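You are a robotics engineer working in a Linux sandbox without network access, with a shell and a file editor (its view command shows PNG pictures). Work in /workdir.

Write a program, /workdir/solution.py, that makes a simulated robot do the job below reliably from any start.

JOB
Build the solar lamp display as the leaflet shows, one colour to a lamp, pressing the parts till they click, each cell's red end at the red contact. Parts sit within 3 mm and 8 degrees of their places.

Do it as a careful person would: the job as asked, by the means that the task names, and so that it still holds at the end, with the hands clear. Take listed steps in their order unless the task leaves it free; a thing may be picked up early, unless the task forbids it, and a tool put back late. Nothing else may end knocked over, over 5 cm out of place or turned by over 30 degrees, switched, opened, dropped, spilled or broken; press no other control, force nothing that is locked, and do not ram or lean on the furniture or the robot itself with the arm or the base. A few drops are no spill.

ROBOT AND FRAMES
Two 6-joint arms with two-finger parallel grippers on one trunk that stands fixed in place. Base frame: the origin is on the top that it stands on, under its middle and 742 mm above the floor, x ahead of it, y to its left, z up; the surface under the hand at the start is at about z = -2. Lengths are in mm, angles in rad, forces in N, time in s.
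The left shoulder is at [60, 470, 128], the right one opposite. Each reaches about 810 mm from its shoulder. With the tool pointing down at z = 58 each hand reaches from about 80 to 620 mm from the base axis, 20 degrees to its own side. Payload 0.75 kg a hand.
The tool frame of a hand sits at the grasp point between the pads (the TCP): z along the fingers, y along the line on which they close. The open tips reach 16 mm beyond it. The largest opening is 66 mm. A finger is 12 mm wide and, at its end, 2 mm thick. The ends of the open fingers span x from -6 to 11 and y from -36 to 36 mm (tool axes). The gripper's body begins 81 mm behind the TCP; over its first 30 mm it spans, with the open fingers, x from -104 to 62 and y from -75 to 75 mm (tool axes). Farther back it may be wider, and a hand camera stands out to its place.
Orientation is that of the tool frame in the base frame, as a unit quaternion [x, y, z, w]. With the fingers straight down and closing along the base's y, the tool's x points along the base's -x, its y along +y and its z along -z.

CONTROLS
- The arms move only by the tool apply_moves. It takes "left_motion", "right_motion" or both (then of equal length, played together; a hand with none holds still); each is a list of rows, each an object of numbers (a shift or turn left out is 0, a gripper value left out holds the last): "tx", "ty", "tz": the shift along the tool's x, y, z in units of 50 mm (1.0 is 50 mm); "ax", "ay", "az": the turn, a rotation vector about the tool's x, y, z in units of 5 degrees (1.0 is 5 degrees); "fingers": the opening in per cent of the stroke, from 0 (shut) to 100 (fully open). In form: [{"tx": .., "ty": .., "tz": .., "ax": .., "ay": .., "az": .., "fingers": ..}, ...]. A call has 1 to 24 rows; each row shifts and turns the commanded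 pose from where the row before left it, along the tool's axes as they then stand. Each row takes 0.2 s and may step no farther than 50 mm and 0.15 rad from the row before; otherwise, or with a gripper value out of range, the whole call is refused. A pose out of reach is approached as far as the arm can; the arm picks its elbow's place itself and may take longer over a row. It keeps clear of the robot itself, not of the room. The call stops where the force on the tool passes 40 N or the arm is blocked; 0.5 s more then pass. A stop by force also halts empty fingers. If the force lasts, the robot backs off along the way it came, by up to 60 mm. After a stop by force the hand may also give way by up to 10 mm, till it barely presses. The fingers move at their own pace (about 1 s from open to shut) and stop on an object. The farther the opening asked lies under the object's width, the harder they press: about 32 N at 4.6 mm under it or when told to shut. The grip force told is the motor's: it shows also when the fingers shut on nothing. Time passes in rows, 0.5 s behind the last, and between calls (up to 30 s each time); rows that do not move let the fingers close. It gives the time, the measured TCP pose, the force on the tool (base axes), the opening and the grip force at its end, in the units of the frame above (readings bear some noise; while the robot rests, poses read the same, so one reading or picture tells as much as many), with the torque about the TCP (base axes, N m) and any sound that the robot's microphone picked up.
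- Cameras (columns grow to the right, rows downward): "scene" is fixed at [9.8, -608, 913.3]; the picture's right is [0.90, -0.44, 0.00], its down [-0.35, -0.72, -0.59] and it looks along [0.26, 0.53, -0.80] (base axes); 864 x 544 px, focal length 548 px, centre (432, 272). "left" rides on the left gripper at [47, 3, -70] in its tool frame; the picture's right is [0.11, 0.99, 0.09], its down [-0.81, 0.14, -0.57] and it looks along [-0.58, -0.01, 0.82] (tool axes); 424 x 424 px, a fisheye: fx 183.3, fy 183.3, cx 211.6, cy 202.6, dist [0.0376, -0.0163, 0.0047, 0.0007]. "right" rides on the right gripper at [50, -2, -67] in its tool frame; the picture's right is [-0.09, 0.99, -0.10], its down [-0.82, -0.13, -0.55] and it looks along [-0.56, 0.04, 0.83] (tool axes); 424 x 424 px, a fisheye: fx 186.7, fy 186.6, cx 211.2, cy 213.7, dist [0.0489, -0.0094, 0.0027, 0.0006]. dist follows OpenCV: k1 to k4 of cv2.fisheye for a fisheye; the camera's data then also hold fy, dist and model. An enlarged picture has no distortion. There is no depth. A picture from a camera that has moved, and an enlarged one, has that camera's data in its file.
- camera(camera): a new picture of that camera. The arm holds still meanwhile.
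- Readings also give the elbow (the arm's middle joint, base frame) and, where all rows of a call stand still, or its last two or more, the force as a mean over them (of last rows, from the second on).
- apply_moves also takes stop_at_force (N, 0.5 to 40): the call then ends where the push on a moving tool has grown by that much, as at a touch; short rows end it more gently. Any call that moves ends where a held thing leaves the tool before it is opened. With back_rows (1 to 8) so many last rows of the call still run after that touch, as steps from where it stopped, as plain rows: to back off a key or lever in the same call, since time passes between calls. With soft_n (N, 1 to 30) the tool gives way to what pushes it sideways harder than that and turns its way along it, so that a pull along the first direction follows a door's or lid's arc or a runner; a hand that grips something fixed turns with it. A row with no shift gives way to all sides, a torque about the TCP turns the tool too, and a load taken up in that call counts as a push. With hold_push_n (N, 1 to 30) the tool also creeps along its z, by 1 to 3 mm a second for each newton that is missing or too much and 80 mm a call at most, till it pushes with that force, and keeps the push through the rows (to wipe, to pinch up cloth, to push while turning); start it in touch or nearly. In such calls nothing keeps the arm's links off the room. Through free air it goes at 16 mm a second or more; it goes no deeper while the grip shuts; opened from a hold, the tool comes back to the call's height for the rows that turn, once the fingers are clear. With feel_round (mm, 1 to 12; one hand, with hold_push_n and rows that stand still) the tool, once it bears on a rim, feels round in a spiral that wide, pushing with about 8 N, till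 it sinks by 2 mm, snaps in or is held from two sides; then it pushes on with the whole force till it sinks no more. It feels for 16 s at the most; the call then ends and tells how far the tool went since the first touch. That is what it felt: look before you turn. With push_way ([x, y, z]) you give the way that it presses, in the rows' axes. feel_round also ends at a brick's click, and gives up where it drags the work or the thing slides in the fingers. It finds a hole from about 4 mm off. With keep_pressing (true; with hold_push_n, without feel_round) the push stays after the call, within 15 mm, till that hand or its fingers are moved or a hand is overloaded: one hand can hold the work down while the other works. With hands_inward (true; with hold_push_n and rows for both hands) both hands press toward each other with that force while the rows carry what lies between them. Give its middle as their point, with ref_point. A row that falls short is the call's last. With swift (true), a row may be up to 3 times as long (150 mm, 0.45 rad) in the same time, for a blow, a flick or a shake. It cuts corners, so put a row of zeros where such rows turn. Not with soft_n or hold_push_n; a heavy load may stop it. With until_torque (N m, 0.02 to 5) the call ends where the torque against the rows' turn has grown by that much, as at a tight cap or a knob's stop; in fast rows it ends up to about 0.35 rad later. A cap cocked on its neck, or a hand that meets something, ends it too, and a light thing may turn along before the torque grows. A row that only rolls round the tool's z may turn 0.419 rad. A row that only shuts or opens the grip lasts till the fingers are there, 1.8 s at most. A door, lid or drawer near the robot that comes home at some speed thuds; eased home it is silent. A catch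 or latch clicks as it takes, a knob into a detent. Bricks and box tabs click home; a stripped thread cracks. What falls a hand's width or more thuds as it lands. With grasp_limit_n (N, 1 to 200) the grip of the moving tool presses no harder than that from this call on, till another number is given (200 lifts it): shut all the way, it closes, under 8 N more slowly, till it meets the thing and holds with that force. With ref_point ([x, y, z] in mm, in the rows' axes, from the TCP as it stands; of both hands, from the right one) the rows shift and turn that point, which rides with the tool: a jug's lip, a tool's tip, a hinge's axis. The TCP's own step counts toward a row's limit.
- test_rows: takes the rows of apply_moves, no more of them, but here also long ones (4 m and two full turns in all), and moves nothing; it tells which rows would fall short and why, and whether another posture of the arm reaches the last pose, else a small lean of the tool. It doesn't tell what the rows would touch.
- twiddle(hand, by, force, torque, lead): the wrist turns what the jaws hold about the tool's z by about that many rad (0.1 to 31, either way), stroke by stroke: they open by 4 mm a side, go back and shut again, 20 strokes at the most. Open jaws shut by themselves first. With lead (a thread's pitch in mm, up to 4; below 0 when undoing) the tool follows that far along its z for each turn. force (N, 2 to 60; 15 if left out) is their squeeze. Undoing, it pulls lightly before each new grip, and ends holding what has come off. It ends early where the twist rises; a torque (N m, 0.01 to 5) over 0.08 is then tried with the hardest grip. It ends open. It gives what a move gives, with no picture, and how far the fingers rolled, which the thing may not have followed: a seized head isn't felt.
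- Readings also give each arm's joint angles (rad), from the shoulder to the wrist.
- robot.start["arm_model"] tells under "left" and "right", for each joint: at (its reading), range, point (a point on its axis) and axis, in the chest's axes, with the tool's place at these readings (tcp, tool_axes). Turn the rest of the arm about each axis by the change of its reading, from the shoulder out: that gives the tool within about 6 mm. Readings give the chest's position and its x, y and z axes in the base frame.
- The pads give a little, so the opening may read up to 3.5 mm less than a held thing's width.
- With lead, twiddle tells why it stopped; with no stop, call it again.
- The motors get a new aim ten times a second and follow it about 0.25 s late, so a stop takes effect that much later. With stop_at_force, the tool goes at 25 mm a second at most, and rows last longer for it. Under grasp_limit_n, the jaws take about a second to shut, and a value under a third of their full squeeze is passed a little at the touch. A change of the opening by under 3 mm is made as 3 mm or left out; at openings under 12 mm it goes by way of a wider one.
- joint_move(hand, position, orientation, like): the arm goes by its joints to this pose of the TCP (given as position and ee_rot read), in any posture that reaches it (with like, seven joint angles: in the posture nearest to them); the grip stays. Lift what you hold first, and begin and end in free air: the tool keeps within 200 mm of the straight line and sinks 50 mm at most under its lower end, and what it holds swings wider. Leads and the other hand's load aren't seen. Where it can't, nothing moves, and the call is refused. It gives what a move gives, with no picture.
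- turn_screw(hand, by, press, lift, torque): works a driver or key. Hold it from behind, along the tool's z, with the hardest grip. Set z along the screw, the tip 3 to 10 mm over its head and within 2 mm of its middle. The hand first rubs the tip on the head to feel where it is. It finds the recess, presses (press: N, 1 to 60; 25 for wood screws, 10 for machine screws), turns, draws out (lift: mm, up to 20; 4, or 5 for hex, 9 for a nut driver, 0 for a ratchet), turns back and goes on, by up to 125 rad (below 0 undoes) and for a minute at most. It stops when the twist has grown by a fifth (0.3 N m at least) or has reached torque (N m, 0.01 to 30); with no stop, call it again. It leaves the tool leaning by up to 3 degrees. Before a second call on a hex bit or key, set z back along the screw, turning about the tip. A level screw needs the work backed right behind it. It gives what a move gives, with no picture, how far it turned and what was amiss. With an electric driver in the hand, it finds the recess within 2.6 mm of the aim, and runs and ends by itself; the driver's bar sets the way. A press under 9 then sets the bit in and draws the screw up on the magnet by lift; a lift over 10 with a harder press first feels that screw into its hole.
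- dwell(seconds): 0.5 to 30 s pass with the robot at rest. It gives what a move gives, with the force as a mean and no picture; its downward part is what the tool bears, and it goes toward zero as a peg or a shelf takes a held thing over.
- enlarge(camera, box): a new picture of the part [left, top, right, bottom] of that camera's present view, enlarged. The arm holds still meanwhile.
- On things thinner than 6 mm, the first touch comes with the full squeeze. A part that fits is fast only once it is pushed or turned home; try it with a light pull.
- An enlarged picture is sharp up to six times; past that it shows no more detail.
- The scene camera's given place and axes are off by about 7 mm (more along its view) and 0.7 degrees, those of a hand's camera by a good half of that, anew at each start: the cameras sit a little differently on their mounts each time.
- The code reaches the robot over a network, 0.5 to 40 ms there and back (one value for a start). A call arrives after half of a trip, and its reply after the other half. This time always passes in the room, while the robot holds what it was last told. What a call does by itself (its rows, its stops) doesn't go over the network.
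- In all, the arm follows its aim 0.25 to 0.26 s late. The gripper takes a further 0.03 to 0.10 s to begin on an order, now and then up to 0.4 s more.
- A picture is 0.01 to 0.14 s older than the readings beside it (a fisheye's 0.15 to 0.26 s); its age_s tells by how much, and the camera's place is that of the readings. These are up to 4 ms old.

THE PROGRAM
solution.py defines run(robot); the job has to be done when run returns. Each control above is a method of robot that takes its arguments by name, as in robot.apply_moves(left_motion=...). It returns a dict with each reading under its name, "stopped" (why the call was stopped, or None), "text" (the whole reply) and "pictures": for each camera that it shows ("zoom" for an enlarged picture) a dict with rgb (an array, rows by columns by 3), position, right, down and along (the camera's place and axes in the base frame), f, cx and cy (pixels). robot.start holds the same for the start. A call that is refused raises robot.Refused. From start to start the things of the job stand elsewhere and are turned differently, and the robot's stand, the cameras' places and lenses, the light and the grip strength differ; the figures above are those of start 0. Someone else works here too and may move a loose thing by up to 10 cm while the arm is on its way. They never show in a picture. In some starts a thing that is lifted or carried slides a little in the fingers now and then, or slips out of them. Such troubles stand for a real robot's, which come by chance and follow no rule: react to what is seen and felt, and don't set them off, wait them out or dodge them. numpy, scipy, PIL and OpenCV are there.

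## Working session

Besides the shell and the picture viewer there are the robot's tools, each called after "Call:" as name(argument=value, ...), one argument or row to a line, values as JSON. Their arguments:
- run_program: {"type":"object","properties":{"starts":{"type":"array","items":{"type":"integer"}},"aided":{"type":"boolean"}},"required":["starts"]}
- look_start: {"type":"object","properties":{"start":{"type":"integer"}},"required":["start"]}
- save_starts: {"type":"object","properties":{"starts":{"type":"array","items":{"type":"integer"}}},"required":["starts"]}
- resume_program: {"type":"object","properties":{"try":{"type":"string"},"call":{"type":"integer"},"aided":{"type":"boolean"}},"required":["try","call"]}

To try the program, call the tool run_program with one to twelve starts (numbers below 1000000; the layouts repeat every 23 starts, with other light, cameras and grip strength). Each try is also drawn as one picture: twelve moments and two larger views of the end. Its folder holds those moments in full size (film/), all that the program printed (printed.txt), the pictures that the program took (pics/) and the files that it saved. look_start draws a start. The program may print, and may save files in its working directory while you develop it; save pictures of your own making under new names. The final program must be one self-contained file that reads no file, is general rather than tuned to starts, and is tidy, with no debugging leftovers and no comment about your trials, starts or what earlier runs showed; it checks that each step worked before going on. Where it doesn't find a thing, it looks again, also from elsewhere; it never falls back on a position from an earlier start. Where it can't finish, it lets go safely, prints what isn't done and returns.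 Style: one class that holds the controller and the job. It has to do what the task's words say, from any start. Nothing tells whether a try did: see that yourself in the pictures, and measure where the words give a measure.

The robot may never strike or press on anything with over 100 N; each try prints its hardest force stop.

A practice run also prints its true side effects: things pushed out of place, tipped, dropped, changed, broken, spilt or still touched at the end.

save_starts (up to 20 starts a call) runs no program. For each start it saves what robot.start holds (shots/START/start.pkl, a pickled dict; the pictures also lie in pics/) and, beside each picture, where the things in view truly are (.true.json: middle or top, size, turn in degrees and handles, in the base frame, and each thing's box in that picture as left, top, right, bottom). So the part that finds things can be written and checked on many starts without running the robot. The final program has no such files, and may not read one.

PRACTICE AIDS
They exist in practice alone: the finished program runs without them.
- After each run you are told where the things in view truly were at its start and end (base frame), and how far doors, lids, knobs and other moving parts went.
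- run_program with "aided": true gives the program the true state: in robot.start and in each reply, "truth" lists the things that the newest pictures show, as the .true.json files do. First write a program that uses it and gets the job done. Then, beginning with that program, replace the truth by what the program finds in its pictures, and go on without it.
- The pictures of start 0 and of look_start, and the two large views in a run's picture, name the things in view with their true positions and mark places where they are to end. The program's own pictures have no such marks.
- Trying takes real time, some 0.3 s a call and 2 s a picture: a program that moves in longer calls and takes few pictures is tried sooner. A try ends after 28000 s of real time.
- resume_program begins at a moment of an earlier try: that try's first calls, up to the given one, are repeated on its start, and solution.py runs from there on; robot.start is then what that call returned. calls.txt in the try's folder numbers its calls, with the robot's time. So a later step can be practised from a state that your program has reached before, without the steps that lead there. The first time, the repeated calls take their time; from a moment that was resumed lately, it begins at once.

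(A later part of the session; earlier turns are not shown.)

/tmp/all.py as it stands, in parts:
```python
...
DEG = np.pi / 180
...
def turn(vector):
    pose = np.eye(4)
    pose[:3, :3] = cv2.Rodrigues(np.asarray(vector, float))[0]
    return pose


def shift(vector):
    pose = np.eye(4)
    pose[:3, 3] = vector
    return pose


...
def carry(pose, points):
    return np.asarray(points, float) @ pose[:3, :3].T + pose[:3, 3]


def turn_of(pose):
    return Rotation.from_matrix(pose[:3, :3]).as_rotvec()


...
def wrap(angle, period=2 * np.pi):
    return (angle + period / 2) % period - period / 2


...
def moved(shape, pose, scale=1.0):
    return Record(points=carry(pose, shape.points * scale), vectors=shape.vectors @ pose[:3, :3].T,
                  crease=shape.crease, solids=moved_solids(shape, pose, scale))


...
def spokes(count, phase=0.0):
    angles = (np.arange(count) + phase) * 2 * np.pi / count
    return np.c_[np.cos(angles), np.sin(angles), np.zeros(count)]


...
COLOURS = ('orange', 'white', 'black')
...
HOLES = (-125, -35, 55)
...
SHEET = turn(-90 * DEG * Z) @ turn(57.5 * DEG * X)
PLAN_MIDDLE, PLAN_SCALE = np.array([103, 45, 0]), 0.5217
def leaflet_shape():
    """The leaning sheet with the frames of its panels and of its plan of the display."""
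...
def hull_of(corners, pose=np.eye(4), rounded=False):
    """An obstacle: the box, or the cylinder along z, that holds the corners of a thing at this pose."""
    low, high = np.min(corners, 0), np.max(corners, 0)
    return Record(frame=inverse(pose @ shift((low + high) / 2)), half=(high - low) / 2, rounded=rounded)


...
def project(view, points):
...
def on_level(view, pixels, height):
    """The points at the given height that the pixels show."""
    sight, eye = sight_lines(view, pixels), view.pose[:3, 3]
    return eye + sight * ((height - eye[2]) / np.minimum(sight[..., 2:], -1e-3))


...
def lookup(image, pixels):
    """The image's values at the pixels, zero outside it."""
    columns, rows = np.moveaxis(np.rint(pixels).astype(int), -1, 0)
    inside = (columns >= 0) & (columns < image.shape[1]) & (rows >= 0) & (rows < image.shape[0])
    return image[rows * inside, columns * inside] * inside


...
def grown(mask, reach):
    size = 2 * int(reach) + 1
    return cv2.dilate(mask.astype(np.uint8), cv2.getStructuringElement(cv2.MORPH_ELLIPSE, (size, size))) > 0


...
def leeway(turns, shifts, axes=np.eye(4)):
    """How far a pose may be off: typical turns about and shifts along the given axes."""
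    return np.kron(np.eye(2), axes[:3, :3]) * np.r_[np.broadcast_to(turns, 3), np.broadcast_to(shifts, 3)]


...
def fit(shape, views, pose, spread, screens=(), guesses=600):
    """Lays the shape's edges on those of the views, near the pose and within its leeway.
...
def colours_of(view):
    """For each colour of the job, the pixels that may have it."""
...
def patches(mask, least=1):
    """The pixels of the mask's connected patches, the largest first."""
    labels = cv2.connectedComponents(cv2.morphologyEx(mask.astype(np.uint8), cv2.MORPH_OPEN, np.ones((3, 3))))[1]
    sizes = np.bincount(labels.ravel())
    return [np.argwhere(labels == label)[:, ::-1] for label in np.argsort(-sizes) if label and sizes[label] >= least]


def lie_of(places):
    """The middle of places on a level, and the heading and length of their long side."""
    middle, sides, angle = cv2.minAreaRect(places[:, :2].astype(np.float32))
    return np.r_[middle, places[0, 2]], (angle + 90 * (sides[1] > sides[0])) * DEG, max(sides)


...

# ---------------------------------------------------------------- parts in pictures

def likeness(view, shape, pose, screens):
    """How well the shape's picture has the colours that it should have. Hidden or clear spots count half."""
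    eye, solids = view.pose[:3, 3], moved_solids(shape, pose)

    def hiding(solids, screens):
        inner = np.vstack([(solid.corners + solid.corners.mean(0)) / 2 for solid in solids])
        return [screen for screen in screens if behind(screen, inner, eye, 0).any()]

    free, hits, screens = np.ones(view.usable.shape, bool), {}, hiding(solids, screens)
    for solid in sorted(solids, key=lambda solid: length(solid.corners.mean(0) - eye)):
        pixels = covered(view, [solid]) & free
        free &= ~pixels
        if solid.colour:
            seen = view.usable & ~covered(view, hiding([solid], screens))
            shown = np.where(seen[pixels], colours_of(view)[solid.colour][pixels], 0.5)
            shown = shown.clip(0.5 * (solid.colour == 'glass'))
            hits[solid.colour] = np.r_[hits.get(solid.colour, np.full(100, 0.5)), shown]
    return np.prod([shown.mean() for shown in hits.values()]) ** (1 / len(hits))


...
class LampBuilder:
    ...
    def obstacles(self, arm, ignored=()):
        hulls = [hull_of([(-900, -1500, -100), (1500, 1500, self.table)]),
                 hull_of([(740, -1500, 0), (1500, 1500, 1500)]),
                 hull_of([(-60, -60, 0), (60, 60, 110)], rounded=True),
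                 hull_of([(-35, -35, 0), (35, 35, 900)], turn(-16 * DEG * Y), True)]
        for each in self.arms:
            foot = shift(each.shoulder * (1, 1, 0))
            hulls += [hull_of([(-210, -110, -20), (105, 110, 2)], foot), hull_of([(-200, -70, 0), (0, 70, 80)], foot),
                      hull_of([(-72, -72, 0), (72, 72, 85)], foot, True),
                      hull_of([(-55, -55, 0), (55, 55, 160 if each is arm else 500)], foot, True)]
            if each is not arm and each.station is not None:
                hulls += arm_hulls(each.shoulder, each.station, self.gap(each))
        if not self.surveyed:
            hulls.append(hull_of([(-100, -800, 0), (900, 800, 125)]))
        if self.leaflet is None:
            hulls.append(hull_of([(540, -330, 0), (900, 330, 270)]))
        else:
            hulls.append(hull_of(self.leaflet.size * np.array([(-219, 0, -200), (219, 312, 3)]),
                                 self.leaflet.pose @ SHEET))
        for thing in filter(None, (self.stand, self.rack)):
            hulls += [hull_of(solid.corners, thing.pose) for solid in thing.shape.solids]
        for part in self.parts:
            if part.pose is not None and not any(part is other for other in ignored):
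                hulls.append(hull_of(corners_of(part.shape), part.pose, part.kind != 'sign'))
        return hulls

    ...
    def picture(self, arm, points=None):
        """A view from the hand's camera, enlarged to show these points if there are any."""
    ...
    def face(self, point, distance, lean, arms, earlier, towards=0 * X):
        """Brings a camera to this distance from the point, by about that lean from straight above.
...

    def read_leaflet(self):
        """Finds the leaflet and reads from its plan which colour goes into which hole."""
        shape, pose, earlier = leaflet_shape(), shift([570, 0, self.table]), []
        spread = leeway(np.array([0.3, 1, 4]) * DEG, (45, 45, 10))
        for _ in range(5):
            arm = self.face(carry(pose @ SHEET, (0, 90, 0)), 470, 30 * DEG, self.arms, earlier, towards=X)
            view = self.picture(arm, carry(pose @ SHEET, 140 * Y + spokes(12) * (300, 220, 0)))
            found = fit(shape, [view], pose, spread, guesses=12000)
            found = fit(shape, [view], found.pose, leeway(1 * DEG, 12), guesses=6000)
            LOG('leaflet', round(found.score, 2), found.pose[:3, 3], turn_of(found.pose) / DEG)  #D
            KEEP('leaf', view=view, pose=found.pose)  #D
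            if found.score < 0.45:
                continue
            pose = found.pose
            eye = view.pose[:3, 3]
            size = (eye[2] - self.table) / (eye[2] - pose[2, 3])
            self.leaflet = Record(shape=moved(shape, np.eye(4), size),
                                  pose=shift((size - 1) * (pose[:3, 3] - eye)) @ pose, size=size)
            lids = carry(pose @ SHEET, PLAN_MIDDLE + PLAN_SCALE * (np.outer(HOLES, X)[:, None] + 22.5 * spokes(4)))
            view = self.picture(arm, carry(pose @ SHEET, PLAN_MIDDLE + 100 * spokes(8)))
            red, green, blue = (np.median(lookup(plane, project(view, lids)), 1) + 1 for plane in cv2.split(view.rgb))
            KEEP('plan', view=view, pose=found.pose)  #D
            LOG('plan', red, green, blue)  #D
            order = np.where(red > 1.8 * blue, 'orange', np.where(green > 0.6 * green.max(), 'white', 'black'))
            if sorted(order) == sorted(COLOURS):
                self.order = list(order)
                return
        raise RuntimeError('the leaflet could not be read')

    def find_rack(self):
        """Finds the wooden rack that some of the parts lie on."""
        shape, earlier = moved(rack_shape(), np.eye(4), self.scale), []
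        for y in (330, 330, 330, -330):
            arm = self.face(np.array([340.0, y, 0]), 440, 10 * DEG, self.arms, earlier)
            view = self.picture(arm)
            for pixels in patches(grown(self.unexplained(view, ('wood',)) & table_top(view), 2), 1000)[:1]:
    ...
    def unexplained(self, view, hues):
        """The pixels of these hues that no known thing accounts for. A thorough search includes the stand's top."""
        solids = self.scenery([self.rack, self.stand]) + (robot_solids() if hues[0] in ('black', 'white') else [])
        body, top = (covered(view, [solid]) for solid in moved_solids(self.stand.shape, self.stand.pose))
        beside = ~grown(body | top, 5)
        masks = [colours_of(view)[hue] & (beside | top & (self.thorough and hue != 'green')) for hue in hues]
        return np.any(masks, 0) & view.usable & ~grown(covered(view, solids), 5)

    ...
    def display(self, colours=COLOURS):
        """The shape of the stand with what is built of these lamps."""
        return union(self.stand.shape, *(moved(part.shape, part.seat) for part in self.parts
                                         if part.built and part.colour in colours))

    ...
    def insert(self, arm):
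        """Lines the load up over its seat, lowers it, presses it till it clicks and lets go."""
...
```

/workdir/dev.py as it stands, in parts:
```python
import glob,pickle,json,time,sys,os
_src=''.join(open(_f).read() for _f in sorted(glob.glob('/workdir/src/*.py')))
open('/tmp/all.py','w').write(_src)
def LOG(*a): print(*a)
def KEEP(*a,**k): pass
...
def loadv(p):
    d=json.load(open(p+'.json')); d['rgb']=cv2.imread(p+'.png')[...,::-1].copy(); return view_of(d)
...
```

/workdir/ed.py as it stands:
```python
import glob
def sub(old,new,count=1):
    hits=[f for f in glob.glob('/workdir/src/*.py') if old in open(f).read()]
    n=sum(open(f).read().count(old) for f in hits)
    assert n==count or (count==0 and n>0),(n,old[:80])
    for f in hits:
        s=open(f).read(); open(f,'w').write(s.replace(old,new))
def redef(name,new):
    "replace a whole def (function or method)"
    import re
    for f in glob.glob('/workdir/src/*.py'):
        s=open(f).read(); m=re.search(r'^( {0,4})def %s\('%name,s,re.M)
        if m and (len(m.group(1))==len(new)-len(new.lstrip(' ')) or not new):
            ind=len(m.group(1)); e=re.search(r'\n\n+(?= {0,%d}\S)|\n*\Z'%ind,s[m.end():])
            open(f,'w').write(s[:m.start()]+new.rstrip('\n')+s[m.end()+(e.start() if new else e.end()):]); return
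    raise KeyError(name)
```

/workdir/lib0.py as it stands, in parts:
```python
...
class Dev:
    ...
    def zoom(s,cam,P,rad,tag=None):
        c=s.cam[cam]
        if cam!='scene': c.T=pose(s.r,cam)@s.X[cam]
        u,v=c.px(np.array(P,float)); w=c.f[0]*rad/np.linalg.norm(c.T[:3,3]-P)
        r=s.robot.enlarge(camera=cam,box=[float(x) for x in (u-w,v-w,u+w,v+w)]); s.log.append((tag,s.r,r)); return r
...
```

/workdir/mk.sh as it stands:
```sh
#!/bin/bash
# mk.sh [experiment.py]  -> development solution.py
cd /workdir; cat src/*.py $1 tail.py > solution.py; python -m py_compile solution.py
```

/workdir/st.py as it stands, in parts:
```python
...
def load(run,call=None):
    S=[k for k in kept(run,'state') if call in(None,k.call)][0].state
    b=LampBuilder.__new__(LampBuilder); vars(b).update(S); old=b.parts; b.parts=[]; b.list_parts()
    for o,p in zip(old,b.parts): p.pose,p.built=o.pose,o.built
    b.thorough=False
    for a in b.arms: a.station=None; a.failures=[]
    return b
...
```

```bash
cd /workdir && export OPENBLAS_NUM_THREADS=1 && cat > /tmp/e1.py <<'E'
import sys; sys.path.insert(0,'/workdir')
from ed import *
redef('read_leaflet','''    def read_leaflet(self):
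        """Looks over the table for the leaflet and reads from its plan which colour goes into which hole."""
        shape, earlier = leaflet_shape(), []
        points = [np.array([590.0, y, 60]) for y in (-50, 200, -300, 0, 350, -150, 100)]
        while points and len(earlier) < 10:
            point = points.pop(0)
            arm = self.face(point, 470, 30 * DEG, self.arms, earlier, towards=X)
            view = self.picture(arm, point + 340 * spokes(12))
            found = leaflet_in(view, self.unexplained(view, ('green',)), self.table)
            KEEP('leaf0', view=view, pose=found and found.pose)  #D
            if found is None:
                continue
            LOG('leaflet0', round(found.score, 2), found.pose[:3, 3], turn_of(found.pose) / DEG)  #D
            points.insert(0, carry(found.pose @ SHEET, (40, 90, 0)))
            view = self.picture(arm, carry(found.pose @ SHEET, 150 * Y + spokes(12) * (270, 190, 0)))
            found = fit(shape, [view], found.pose, leeway(1 * DEG, 12), guesses=6000)
            LOG('leaflet', round(found.score, 2), found.pose[:3, 3], turn_of(found.pose) / DEG)  #D
            KEEP('leaf', view=view, pose=found.pose)  #D
            if found.score < 0.42:
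                continue
            pose, eye = found.pose, view.pose[:3, 3]
            size = (eye[2] - self.table) / (eye[2] - pose[2, 3])
            self.leaflet = Record(shape=moved(shape, np.eye(4), size),
                                  pose=shift((size - 1) * (pose[:3, 3] - eye)) @ pose, size=size)
            lids = carry(pose @ SHEET, PLAN_MIDDLE + PLAN_SCALE * (np.outer(HOLES, X)[:, None] + 22.5 * spokes(4)))
            view = self.picture(arm, carry(pose @ SHEET, PLAN_MIDDLE + 100 * spokes(8)))
            red, green, blue = (np.median(lookup(plane, project(view, lids)), 1) + 1 for plane in cv2.split(view.rgb))
            KEEP('plan', view=view, pose=found.pose)  #D
            LOG('plan', red, green, blue)  #D
            order = np.where(red > 1.8 * blue, 'orange', np.where(green > 0.6 * green.max(), 'white', 'black'))
            if sorted(order) == sorted(COLOURS) and lookup(view.usable, project(view, lids)).all():
                self.order = list(order)
                return
        raise RuntimeError('the leaflet could not be read')
''')
sub('''def likeness(view''','''def leaflet_in(view, green, table):
    """Tries the green patches as the leaflet's plan of the display. Gives the best fit, if there is a fair one."""
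    shape, plan, fits = leaflet_shape(), carry(SHEET, PLAN_MIDDLE), []
    for pixels in patches(grown(green, 3), 300)[:3]:
        middle, angle, _ = lie_of(on_level(view, pixels, table + plan[2]))
        pose = shift(middle) @ turn(wrap(angle - 90 * DEG, np.pi) * Z) @ shift(-plan)
        for farther in (-0.05, 0.02, 0.09):
            fits.append(fit(shape, [view], shift(farther * (middle - view.pose[:3, 3])) @ pose,
                            leeway(np.array([0.3, 1, 3]) * DEG, 12), guesses=3000))
    return max((each for each in fits if each.score > 0.3 and each.count > 100),
               key=lambda each: each.score, default=None)


def likeness(view''')
sub("# ---------------------------------------------------------------- parts in pictures","# ---------------------------------------------------------------- things in pictures")
sub("hull_of([(540, -330, 0), (900, 330, 270)])","hull_of([(540, -450, 0), (900, 450, 270)])")
E
python /tmp/e1.py; cat > /tmp/lf2.py <<'E'
exec(open('/workdir/dev.py').read())
ims=pickle.load(open('/tmp/leafviews.pkl','rb'))
for s,v,p in sorted(ims,key=lambda x:x[0]):
    t=time.time(); g=colours_of(v)['green']&v.usable
    f=leaflet_in(v,g,-5); print(s, None if f is None else (round(f.score,2), (f.pose-p)[:3,3].round()), round(time.time()-t,1), end=' | ')
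print()
for p in sorted(glob.glob('/workdir/runs/046_start13/pics/*zoom.png'))[4:]:
    v=loadv(p[:-4]); dark=v.rgb.max(2)<75; v.grey=np.log(np.median(v.rgb[dark],0)+6); v.usable=~grown(ndimage.binary_opening(dark,iterations=6),5)
    f=leaflet_in(v,colours_of(v)['green']&v.usable,-5); print(p[-12:], None if f is None else (round(f.score,2), f.pose[:3,3].round()))
E
python /tmp/lf2.py
```

```text
0 (np.float64(0.65), array([-2.,  3.,  1.])) 1.4 | 1 (np.float64(0.74), array([-1., -0.,  0.])) 1.4 | 4 (np.float64(0.66), array([-2., -1.,  1.])) 1.4 | 5 (np.float64(0.63), array([ 1., -0., -0.])) 1.4 | 6 (np.float64(0.7), array([-1., -0.,  1.])) 1.4 | 7 (np.float64(0.75), array([-1., -0.,  1.])) 1.4 | 8 (np.float64(0.75), array([ 2.,  0., -1.])) 1.4 | 9 (np.float64(0.7), array([ 1., -0., -1.])) 1.5 | 10 (np.float64(0.74), array([-1.,  0.,  1.])) 1.3 | 11 (np.float64(0.7), array([ -7., -98.,  -1.])) 1.4 | 23 (np.float64(0.62), array([ 2., -0., -1.])) 1.5 | 24 (np.float64(0.74), array([-0., -0.,  0.])) 1.3 | 25 (np.float64(0.7), array([ 1., -0., -1.])) 1.3 | 26 (np.float64(0.66), array([ 1.,  0., -1.])) 1.4 | 27 (np.float64(0.65), array([-1., -4.,  1.])) 1.3 | 28 (np.float64(0.68), array([-0.,  0.,  0.])) 1.4 | 29 (np.float64(0.62), array([-1., -0.,  1.])) 1.4 | 30 (np.float64(0.69), array([-1., -0.,  1.])) 1.4 | 31 (np.float64(0.47), array([2., 1., 1.])) 1.3 | 32 (np.float64(0.7), array([ 1., -0., -0.])) 1.4 | 33 (np.float64(0.69), array([0., 0., 0.])) 1.4 | 34 (np.float64(0.73), array([ 1.,  0., -0.])) 1.4 | 46 (np.float64(0.65), array([ 0., -0., -0.])) 1.4 | 47 (np.float64(0.69), array([-0., -0.,  0.])) 1.4 | 48 (np.float64(0.67), array([ 0., -0., -0.])) 1.4 | 49 (np.float64(0.73), array([ 0.,  0., -0.])) 1.3 | 50 (np.float64(0.66), array([-1., -0.,  1.])) 1.4 | 51 (np.float64(0.68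), array([ 0., -0., -0.])) 1.4 | 52 (np.float64(0.68), array([-1., -0.,  1.])) 1.3 | 53 (np.float64(0.67), array([-1., -0.,  1.])) 1.3 | 54 (np.float64(0.67), array([ 2.,  1., -1.])) 1.3 | 55 (np.float64(0.73), array([0., 0., 0.])) 1.3 | 56 (np.float64(0.76), array([ 1.,  0., -1.])) 1.4 | 57 (np.float64(0.68), array([0., 1., 0.])) 1.3 | 71 (np.float64(0.66), array([ 0., -0., -0.])) 1.3 | 72 (np.float64(0.67), array([ 0., -0.,  0.])) 1.4 | 92 (np.float64(0.68), array([ 0., -0., -0.])) 1.4 | 99 (np.float64(0.76), array([-0., -0.,  0.])) 1.4 | 
090_zoom.png (np.float64(0.66), array([ 618., -163.,  -35.]))
095_zoom.png (np.float64(0.63), array([ 611., -162.,  -22.]))
099_zoom.png (np.float64(0.65), array([ 614., -180.,  -38.]))
107_zoom.png (np.float64(0.42), array([569., -49., -51.]))
112_zoom.png (np.float64(0.63), array([ 609., -136.,  -45.]))
115_zoom.png (np.float64(0.62), array([ 612., -133.,  -43.]))
120_zoom.png (np.float64(0.67), array([ 607., -142.,  -54.]))
123_zoom.png (np.float64(0.62), array([ 599., -123.,  -34.]))
131_zoom.png (np.float64(0.64), array([ 610., -163.,  -25.]))
136_zoom.png (np.float64(0.66), array([ 618., -163.,  -36.]))
139_zoom.png (np.float64(0.71), array([ 617., -160.,  -38.]))
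144_zoom.png (np.float64(0.61), array([ 618., -162.,  -26.]))
147_zoom.png (np.float64(0.65), array([ 614., -180.,  -38.]))
154_zoom.png (np.float64(0.37), array([582., -85., -51.]))
157_zoom.png (np.float64(0.62), array([ 599., -123.,  -34.]))
```

```bash
cd /workdir && export OPENBLAS_NUM_THREADS=1 && cat > /tmp/e2.py <<'E'
import sys; sys.path.insert(0,'/workdir')
from ed import *
sub('''            pose, eye = found.pose, view.pose[:3, 3]
            size = (eye[2] - self.table) / (eye[2] - pose[2, 3])
            self.leaflet = Record(shape=moved(shape, np.eye(4), size),
                                  pose=shift((size - 1) * (pose[:3, 3] - eye)) @ pose, size=size)
''','''            pose, eye = found.pose, view.pose[:3, 3]
''')
sub('''                self.order = list(order)
''','''                size = (eye[2] - self.table) / (eye[2] - pose[2, 3])
                self.leaflet = Record(shape=moved(shape, np.eye(4), size),
                                      pose=shift((size - 1) * (pose[:3, 3] - eye)) @ pose, size=size)
                self.order = list(order)
''')
E
python /tmp/e2.py && ./mk.sh
```

```text
(no output)
```

Call:
run_program(
  starts=[13,14,15,17,37,40],
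  aided=true,
)

```text
start 13: the program ran to its end; ended at 1321 s after 919 calls; force stops 0; side effects: none; picture: runs/048_start13/film.png
truly, at the start (base frame, mm): lamp display stand middle [325.0, -8.0, 23.0], turned -87.0 degrees; price sign middle [436.0, 213.0, 46.0], turned 7.0 degrees; black lamp spike middle [556.0, 231.0, 5.0], turned 86.0 degrees; black lamp tube middle [482.0, 266.0, 51.0], turned -153.0 degrees; black lamp lens middle [444.0, -561.0, 23.0], turned 9.0 degrees; black lamp head middle [198.0, -74.0, 10.0], turned 172.0 degrees; rechargeable cell middle [343.0, 330.0, 10.0], turned 71.0 degrees; black lamp lid middle [598.0, -505.0, 7.0], turned -15.0 degrees; white lamp spike middle [220.0, 443.0, 5.0], turned 61.0 degrees; white lamp tube middle [424.0, 122.0, 7.0], turned -106.0 degrees; white lamp lens middle [246.0, -356.0, 23.0], turned 28.0 degrees; white lamp head middle [431.0, -158.0, 10.0], turned -76.0 degrees; rechargeable cell middle [355.0, 223.0, 10.0], turned -72.0 degrees; white lamp lid middle [285.0, -534.0, 7.0], turned 158.0 degrees; orange lamp spike middle [214.0, 148.0, 5.0], turned 151.0 degrees; orange lamp tube middle [383.0, 524.0, 7.0], turned 136.0 degrees
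truly, at the end (base frame, mm): lamp display stand middle [325.0, -8.0, 23.0], turned -87.0 degrees; price sign middle [332.0, -134.0, 65.0], turned -87.0 degrees; black lamp lens middle [320.0, 110.0, 166.0], turned -28.0 degrees; black lamp head middle [320.0, 110.0, 200.0], turned -87.0 degrees; rechargeable cell middle [323.0, 25.0, 193.0], turned -87.0 degrees; black lamp lid middle [320.0, 110.0, 210.0], turned 93.0 degrees; white lamp lens middle [323.0, 25.0, 149.0], turned -12.0 degrees; white lamp head middle [323.0, 25.0, 183.0], turned -87.0 degrees; rechargeable cell middle [320.0, 110.0, 210.0], turned -88.0 degrees; white lamp lid middle [323.0, 25.0, 193.0], turned 93.0 degrees; orange lamp tube middle [327.0, -60.0, 87.0], turned 139.0 degrees; orange lamp lens middle [327.0, -60.0, 132.0], turned 123.0 degrees; orange lamp head middle [327.0, -60.0, 166.0], turned -87.0 degrees; rechargeable cell middle [327.0, -60.0, 175.0], turned -87.0 degrees; orange lamp lid middle [327.0, -60.0, 176.0], turned -88.0 degrees
Trying again: the price sign may not be all the way down.
The display is built.

start 14: the program ran to its end; ended at 1281 s after 926 calls; force stops 0; side effects: none; picture: runs/048_start14/film.png
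truly, at the start (base frame, mm): lamp display stand middle [306.0, -47.0, 24.0], turned -7.0 degrees; price sign middle [401.0, 202.0, 50.0], turned 12.0 degrees; black lamp spike middle [534.0, 239.0, 3.0], turned -122.0 degrees; black lamp tube middle [439.0, 256.0, 56.0], turned -49.0 degrees; black lamp lens middle [418.0, -169.0, 24.0], turned 22.0 degrees; black lamp head middle [437.0, -458.0, 9.0], turned 32.0 degrees; rechargeable cell middle [326.0, 385.0, 9.0], turned 77.0 degrees; black lamp lid middle [108.0, -188.0, 5.0], turned -3.0 degrees; white lamp spike middle [221.0, 132.0, 3.0], turned -179.0 degrees; white lamp tube middle [276.0, 262.0, 12.0], turned -131.0 degrees; white lamp lens middle [324.0, -595.0, 24.0], turned -163.0 degrees; white lamp head middle [318.0, -331.0, 9.0], turned -171.0 degrees; rechargeable cell middle [337.0, 252.0, 9.0], turned 68.0 degrees; white lamp lid middle [523.0, -490.0, 5.0], turned -112.0 degrees; orange lamp spike middle [338.0, 188.0, 12.0], turned 165.0 degrees; orange lamp tube middle [607.0, 142.0, 5.0], turned 82.0 degrees
truly, at the end (base frame, mm): lamp display stand middle [306.0, -47.0, 24.0], turned -7.0 degrees; price sign middle [402.0, 202.0, 50.0], turned 13.0 degrees; black lamp tube middle [172.0, -31.0, 117.0], turned -42.0 degrees; black lamp lens middle [172.0, -31.0, 187.0], turned 65.0 degrees; black lamp head middle [172.0, -31.0, 227.0], turned -7.0 degrees; rechargeable cell middle [268.0, -42.0, 220.0], turned -6.0 degrees; black lamp lid middle [108.0, -188.0, 5.0], turned -3.0 degrees; white lamp tube middle [268.0, -42.0, 107.0], turned 52.0 degrees; white lamp lens middle [268.0, -42.0, 168.0], turned -141.0 degrees; white lamp head middle [268.0, -42.0, 207.0], turned -7.0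 degrees; rechargeable cell middle [338.0, 252.0, 9.0], turned 68.0 degrees; white lamp lid middle [523.0, -490.0, 5.0], turned -112.0 degrees; orange lamp tube middle [365.0, -54.0, 97.0], turned 53.0 degrees; orange lamp lens middle [365.0, -54.0, 148.0], turned 155.0 degrees; orange lamp head middle [365.0, -53.0, 188.0], turned -7.0 degrees; rechargeable cell middle [365.0, -53.0, 200.0], turned -7.0 degrees
Trying again: the black spike has slid in the fingers.
Trying again: the fingers did not get round the orange tube.
Trying again: the black cell cannot be taken as it seems to lie.
Trying again: the black cell cannot be taken as it seems to lie.
Trying again: the black cell cannot be taken as it seems to lie.
Trying again: the black cell cannot be taken as it seems to lie.
Trying again: the black cell cannot be taken as it seems to lie.
Trying again: the black cell cannot be taken as it seems to lie.
Trying again: the black cell cannot be taken as it seems to lie.
Trying again: the black cell cannot be taken as it seems to lie.
Trying again: the black cell cannot be taken as it seems to lie.
Trying again: the black cell cannot be taken as it seems to lie.
Trying again: the black cell cannot be taken as it seems to lie.
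Trying again: the black cell cannot be taken as it seems to lie.
Trying again: the black cell cannot be taken as it seems to lie.
Trying again: the black cell cannot be taken as it seems to lie.
Trying again: the black cell cannot be taken as it seems to lie.
Trying again: the black cell cannot be taken as it seems to lie.
Trying again: the black cell cannot be taken as it seems to lie.
Trying again: the black cell cannot be taken as it seems to lie.
Trying again: the black cell cannot be taken as it seems to lie.
Trying again: no free way for the left arm.
Trying again: no free way for the left arm.
Stopping: the black cell could not be seated.
Not done: black cell, orange lid, white lid, black lid, price sign.

start 15: the program ran to its end; ended at 1406 s after 997 calls; force stops 0; side effects: none; picture: runs/048_start15/film.png
truly, at the start (base frame, mm): lamp display stand middle [306.0, 144.0, 25.0], turned -84.0 degrees; price sign middle [347.0, 380.0, 50.0], turned 3.0 degrees; black lamp spike middle [195.0, 534.0, 5.0], turned -133.0 degrees; black lamp tube middle [384.0, 439.0, 55.0], turned -51.0 degrees; black lamp lens middle [375.0, -222.0, 25.0], turned 77.0 degrees; black lamp head middle [345.0, -107.0, 10.0], turned -94.0 degrees; rechargeable cell middle [111.0, 629.0, 2.0], turned -42.0 degrees; black lamp lid middle [190.0, -121.0, 7.0], turned -22.0 degrees; white lamp spike middle [162.0, 168.0, 5.0], turned -130.0 degrees; white lamp tube middle [39.0, 325.0, 7.0], turned 167.0 degrees; white lamp lens middle [450.0, 4.0, 25.0], turned 157.0 degrees; white lamp head middle [568.0, -245.0, 10.0], turned 110.0 degrees; rechargeable cell middle [187.0, 375.0, 2.0], turned 149.0 degrees; white lamp lid middle [162.0, 25.0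, 7.0], turned 105.0 degrees; orange lamp spike middle [419.0, 612.0, 5.0], turned 69.0 degrees; orange lamp tube middle [421.0, 227.0, 7.0], turned -2.0 degrees
truly, at the end (base frame, mm): lamp display stand middle [306.0, 144.0, 25.0], turned -84.0 degrees; price sign middle [320.0, 6.0, 70.0], turned 96.0 degrees; black lamp tube middle [292.0, 271.0, 113.0], turned -86.0 degrees; black lamp lens middle [292.0, 271.0, 179.0], turned 142.0 degrees; black lamp lid middle [292.0, 271.0, 227.0], turned 96.0 degrees; white lamp lid middle [302.0, 179.0, 209.0], turned 96.0 degrees; orange lamp spike middle [311.0, 88.0, 45.0], turned -15.0 degrees; orange lamp tube middle [311.0, 88.0, 94.0], turned -143.0 degrees; orange lamp lens middle [311.0, 88.0, 142.0], turned 140.0 degrees; orange lamp head middle [311.0, 88.0, 180.0], turned -84.0 degrees; orange lamp lid middle [311.0, 88.0, 190.0], turned -84.0 degrees; lamp parts rack middle [320.0, 474.0, 26.0], turned -87.0 degrees
Trying again: the left hand met something.
Trying again: the fingers did not get round the black lens.
The display is built.

start 17: the program ran to its end; ended at 1543 s after 1042 calls; force stops 0; side effects: none; picture: runs/048_start17/film.png
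truly, at the start (base frame, mm): lamp display stand middle [230.0, 123.0, 26.0], turned 151.0 degrees; price sign middle [325.0, 333.0, 50.0], turned 0.0 degrees; black lamp spike middle [460.0, 223.0, 7.0], turned 111.0 degrees; black lamp tube middle [353.0, 363.0, 55.0], turned -89.0 degrees; black lamp lens middle [149.0, -323.0, 26.0], turned 155.0 degrees; black lamp head middle [239.0, -318.0, 12.0], turned 114.0 degrees; rechargeable cell middle [382.0, 558.0, 4.0], turned 128.0 degrees; black lamp lid middle [409.0, -31.0, 9.0], turned 90.0 degrees; white lamp spike middle [261.0, 387.0, 15.0], turned -32.0 degrees; white lamp tube middle [244.0, 336.0, 16.0], turned 65.0 degrees; white lamp lens middle [172.0, -34.0, 26.0], turned -8.0 degrees; white lamp head middle [378.0, -136.0, 12.0], turned -35.0 degrees; rechargeable cell middle [242.0, 448.0, 12.0], turned 88.0 degrees; white lamp lid middle [429.0, -440.0, 9.0], turned -131.0 degrees; orange lamp spike middle [241.0, 527.0, 15.0], turned 39.0 degrees; orange lamp tube middle [428.0, 313.0, 8.0], turned -81.0 degrees
truly, at the end (base frame, mm): lamp display stand middle [230.0, 123.0, 26.0], turned 151.0 degrees; price sign middle [114.0, 187.0, 69.0], turned -28.0 degrees; black lamp spike middle [338.0, 65.0, 45.0], turned 65.0 degrees; black lamp tube middle [338.0, 65.0, 110.0], turned -91.0 degrees; black lamp lens middle [338.0, 65.0, 174.0], turned 53.0 degrees; black lamp head middle [338.0, 65.0, 210.0], turned 151.0 degrees; black lamp lid middle [338.0, 65.0, 220.0], turned -29.0 degrees; white lamp tube middle [260.0, 107.0, 101.0], turned 15.0 degrees; white lamp lens middle [260.0, 107.0, 156.0], turned 2.0 degrees; white lamp head middle [260.0, 107.0, 193.0], turned 151.0 degrees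; white lamp lid middle [260.0, 107.0, 203.0], turned 151.0 degrees; orange lamp spike middle [182.0, 149.0, 45.0], turned 29.0 degrees; orange lamp tube middle [182.0, 149.0, 92.0], turned 15.0 degrees; orange lamp lens middle [182.0, 149.0, 139.0], turned 52.0 degrees; orange lamp head middle [182.0, 149.0, 175.0], turned 152.0 degrees; orange lamp lid middle [182.0, 149.0, 185.0], turned 152.0 degrees
Trying again: the white spike cannot be taken as it seems to lie.
Trying again: the white spike cannot be taken as it seems to lie.
Trying again: the white spike cannot be taken as it seems to lie.
Trying again: the white spike cannot be taken as it seems to lie.
Trying again: the white spike cannot be taken as it seems to lie.
Trying again: the white spike cannot be taken as it seems to lie.
Trying again: the white spike cannot be taken as it seems to lie.
Trying again: the white spike cannot be taken as it seems to lie.
Trying again: the white spike cannot be taken as it seems to lie.
Trying again: the white spike cannot be taken as it seems to lie.
Trying again: the white spike cannot be taken as it seems to lie.
Trying again: the white spike cannot be taken as it seems to lie.
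Trying again: the white spike cannot be taken as it seems to lie.
Trying again: the black cell is not in the fingers.
The display is built.

start 37: the program ran to its end; ended at 1247 s after 910 calls; force stops 0; side effects: none; picture: runs/048_start37/film.png
truly, at the start (base frame, mm): lamp display stand middle [306.0, -47.0, 24.0], turned -7.0 degrees; price sign middle [401.0, 202.0, 50.0], turned 12.0 degrees; black lamp spike middle [534.0, 239.0, 3.0], turned -122.0 degrees; black lamp tube middle [439.0, 256.0, 56.0], turned -49.0 degrees; black lamp lens middle [418.0, -169.0, 24.0], turned 22.0 degrees; black lamp head middle [437.0, -458.0, 9.0], turned 32.0 degrees; rechargeable cell middle [326.0, 385.0, 9.0], turned 77.0 degrees; black lamp lid middle [108.0, -188.0, 5.0], turned -3.0 degrees; white lamp spike middle [221.0, 132.0, 3.0], turned -179.0 degrees; white lamp tube middle [276.0, 262.0, 12.0], turned -131.0 degrees; white lamp lens middle [324.0, -595.0, 24.0], turned -163.0 degrees; white lamp head middle [318.0, -331.0, 9.0], turned -171.0 degrees; rechargeable cell middle [337.0, 252.0, 9.0], turned 68.0 degrees; white lamp lid middle [523.0, -490.0, 5.0], turned -112.0 degrees; orange lamp spike middle [338.0, 188.0, 12.0], turned 165.0 degrees; orange lamp tube middle [607.0, 142.0, 5.0], turned 82.0 degrees
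truly, at the end (base frame, mm): lamp display stand middle [306.0, -47.0, 24.0], turned -7.0 degrees; price sign middle [403.0, 202.0, 50.0], turned 13.0 degrees; black lamp tube middle [172.0, -31.0, 117.0], turned -40.0 degrees; black lamp lens middle [172.0, -31.0, 187.0], turned 38.0 degrees; black lamp head middle [172.0, -31.0, 227.0], turned -7.0 degrees; rechargeable cell middle [268.0, -42.0, 218.0], turned -7.0 degrees; black lamp lid middle [108.0, -188.0, 5.0], turned -3.0 degrees; white lamp tube middle [268.0, -42.0, 107.0], turned 55.0 degrees; white lamp lens middle [268.0, -42.0, 168.0], turned -96.0 degrees; white lamp head middle [268.0, -42.0, 207.0], turned -7.0 degrees; rechargeable cell middle [339.0, 252.0, 9.0], turned 68.0 degrees; white lamp lid middle [523.0, -490.0, 5.0], turned -112.0 degrees; orange lamp spike middle [365.0, -54.0, 45.0], turned 79.0 degrees; orange lamp tube middle [365.0, -54.0, 97.0], turned 76.0 degrees; orange lamp lens middle [365.0, -54.0, 148.0], turned 144.0 degrees; orange lamp head middle [365.0, -54.0, 188.0], turned -7.0 degrees
Trying again: the black cell cannot be taken as it seems to lie.
Trying again: the black cell cannot be taken as it seems to lie.
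Trying again: the black cell cannot be taken as it seems to lie.
Trying again: the black cell cannot be taken as it seems to lie.
Trying again: the black cell cannot be taken as it seems to lie.
Trying again: the black cell cannot be taken as it seems to lie.
Trying again: the black cell cannot be taken as it seems to lie.
Trying again: the black cell cannot be taken as it seems to lie.
Trying again: the black cell cannot be taken as it seems to lie.
Trying again: the black cell cannot be taken as it seems to lie.
Trying again: the black cell cannot be taken as it seems to lie.
Trying again: the black cell cannot be taken as it seems to lie.
Trying again: the black cell cannot be taken as it seems to lie.
Trying again: the black cell cannot be taken as it seems to lie.
Trying again: the black cell cannot be taken as it seems to lie.
Trying again: the black cell cannot be taken as it seems to lie.
Trying again: the black cell cannot be taken as it seems to lie.
Trying again: the black cell cannot be taken as it seems to lie.
Trying again: the black cell cannot be taken as it seems to lie.
Trying again: the black cell cannot be taken as it seems to lie.
Stopping: the black cell could not be seated.
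Not done: black cell, orange lid, white lid, black lid, price sign.

start 40: the program ran to its end; ended at 1318 s after 923 calls; force stops 0; side effects: none; picture: runs/048_start40/film.png
truly, at the start (base frame, mm): lamp display stand middle [230.0, 123.0, 26.0], turned 151.0 degrees; price sign middle [325.0, 333.0, 50.0], turned 0.0 degrees; black lamp spike middle [460.0, 223.0, 7.0], turned 111.0 degrees; black lamp tube middle [353.0, 363.0, 55.0], turned -89.0 degrees; black lamp lens middle [149.0, -323.0, 26.0], turned 155.0 degrees; black lamp head middle [239.0, -318.0, 12.0], turned 114.0 degrees; rechargeable cell middle [382.0, 558.0, 4.0], turned 128.0 degrees; black lamp lid middle [409.0, -31.0, 9.0], turned 90.0 degrees; white lamp spike middle [261.0, 387.0, 15.0], turned -32.0 degrees; white lamp tube middle [244.0, 336.0, 16.0], turned 65.0 degrees; white lamp lens middle [172.0, -34.0, 26.0], turned -8.0 degrees; white lamp head middle [378.0, -136.0, 12.0], turned -35.0 degrees; rechargeable cell middle [242.0, 448.0, 12.0], turned 88.0 degrees; white lamp lid middle [429.0, -440.0, 9.0], turned -131.0 degrees; orange lamp spike middle [241.0, 527.0, 15.0], turned 39.0 degrees; orange lamp tube middle [428.0, 313.0, 8.0], turned -81.0 degrees
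truly, at the end (base frame, mm): lamp display stand middle [230.0, 123.0, 26.0], turned 151.0 degrees; price sign middle [114.0, 187.0, 69.0], turned -28.0 degrees; black lamp tube middle [338.0, 65.0, 110.0], turned -103.0 degrees; black lamp lens middle [338.0, 65.0, 174.0], turned 52.0 degrees; black lamp head middle [338.0, 65.0, 210.0], turned 151.0 degrees; black lamp lid middle [338.0, 65.0, 220.0], turned -29.0 degrees; white lamp tube middle [260.0, 107.0, 101.0], turned 32.0 degrees; white lamp lens middle [260.0, 107.0, 156.0], turned 8.0 degrees; white lamp head middle [260.0, 107.0, 193.0], turned 151.0 degrees; white lamp lid middle [260.0, 107.0, 203.0], turned 151.0 degrees; orange lamp spike middle [182.0, 149.0, 45.0], turned 40.0 degrees; orange lamp tube middle [182.0, 149.0, 92.0], turned 31.0 degrees; orange lamp lens middle [182.0, 149.0, 139.0], turned -146.0 degrees; orange lamp head middle [182.0, 149.0, 175.0], turned 152.0 degrees; orange lamp lid middle [182.0, 149.0, 185.0], turned 152.0 degrees; lamp parts rack middle [308.0, 425.0, 27.0], turned -92.0 degrees
Trying again: the white spike cannot be taken as it seems to lie.
Trying again: the white spike cannot be taken as it seems to lie.
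Trying again: the white spike cannot be taken as it seems to lie.
Trying again: the white spike cannot be taken as it seems to lie.
The display is built.
```

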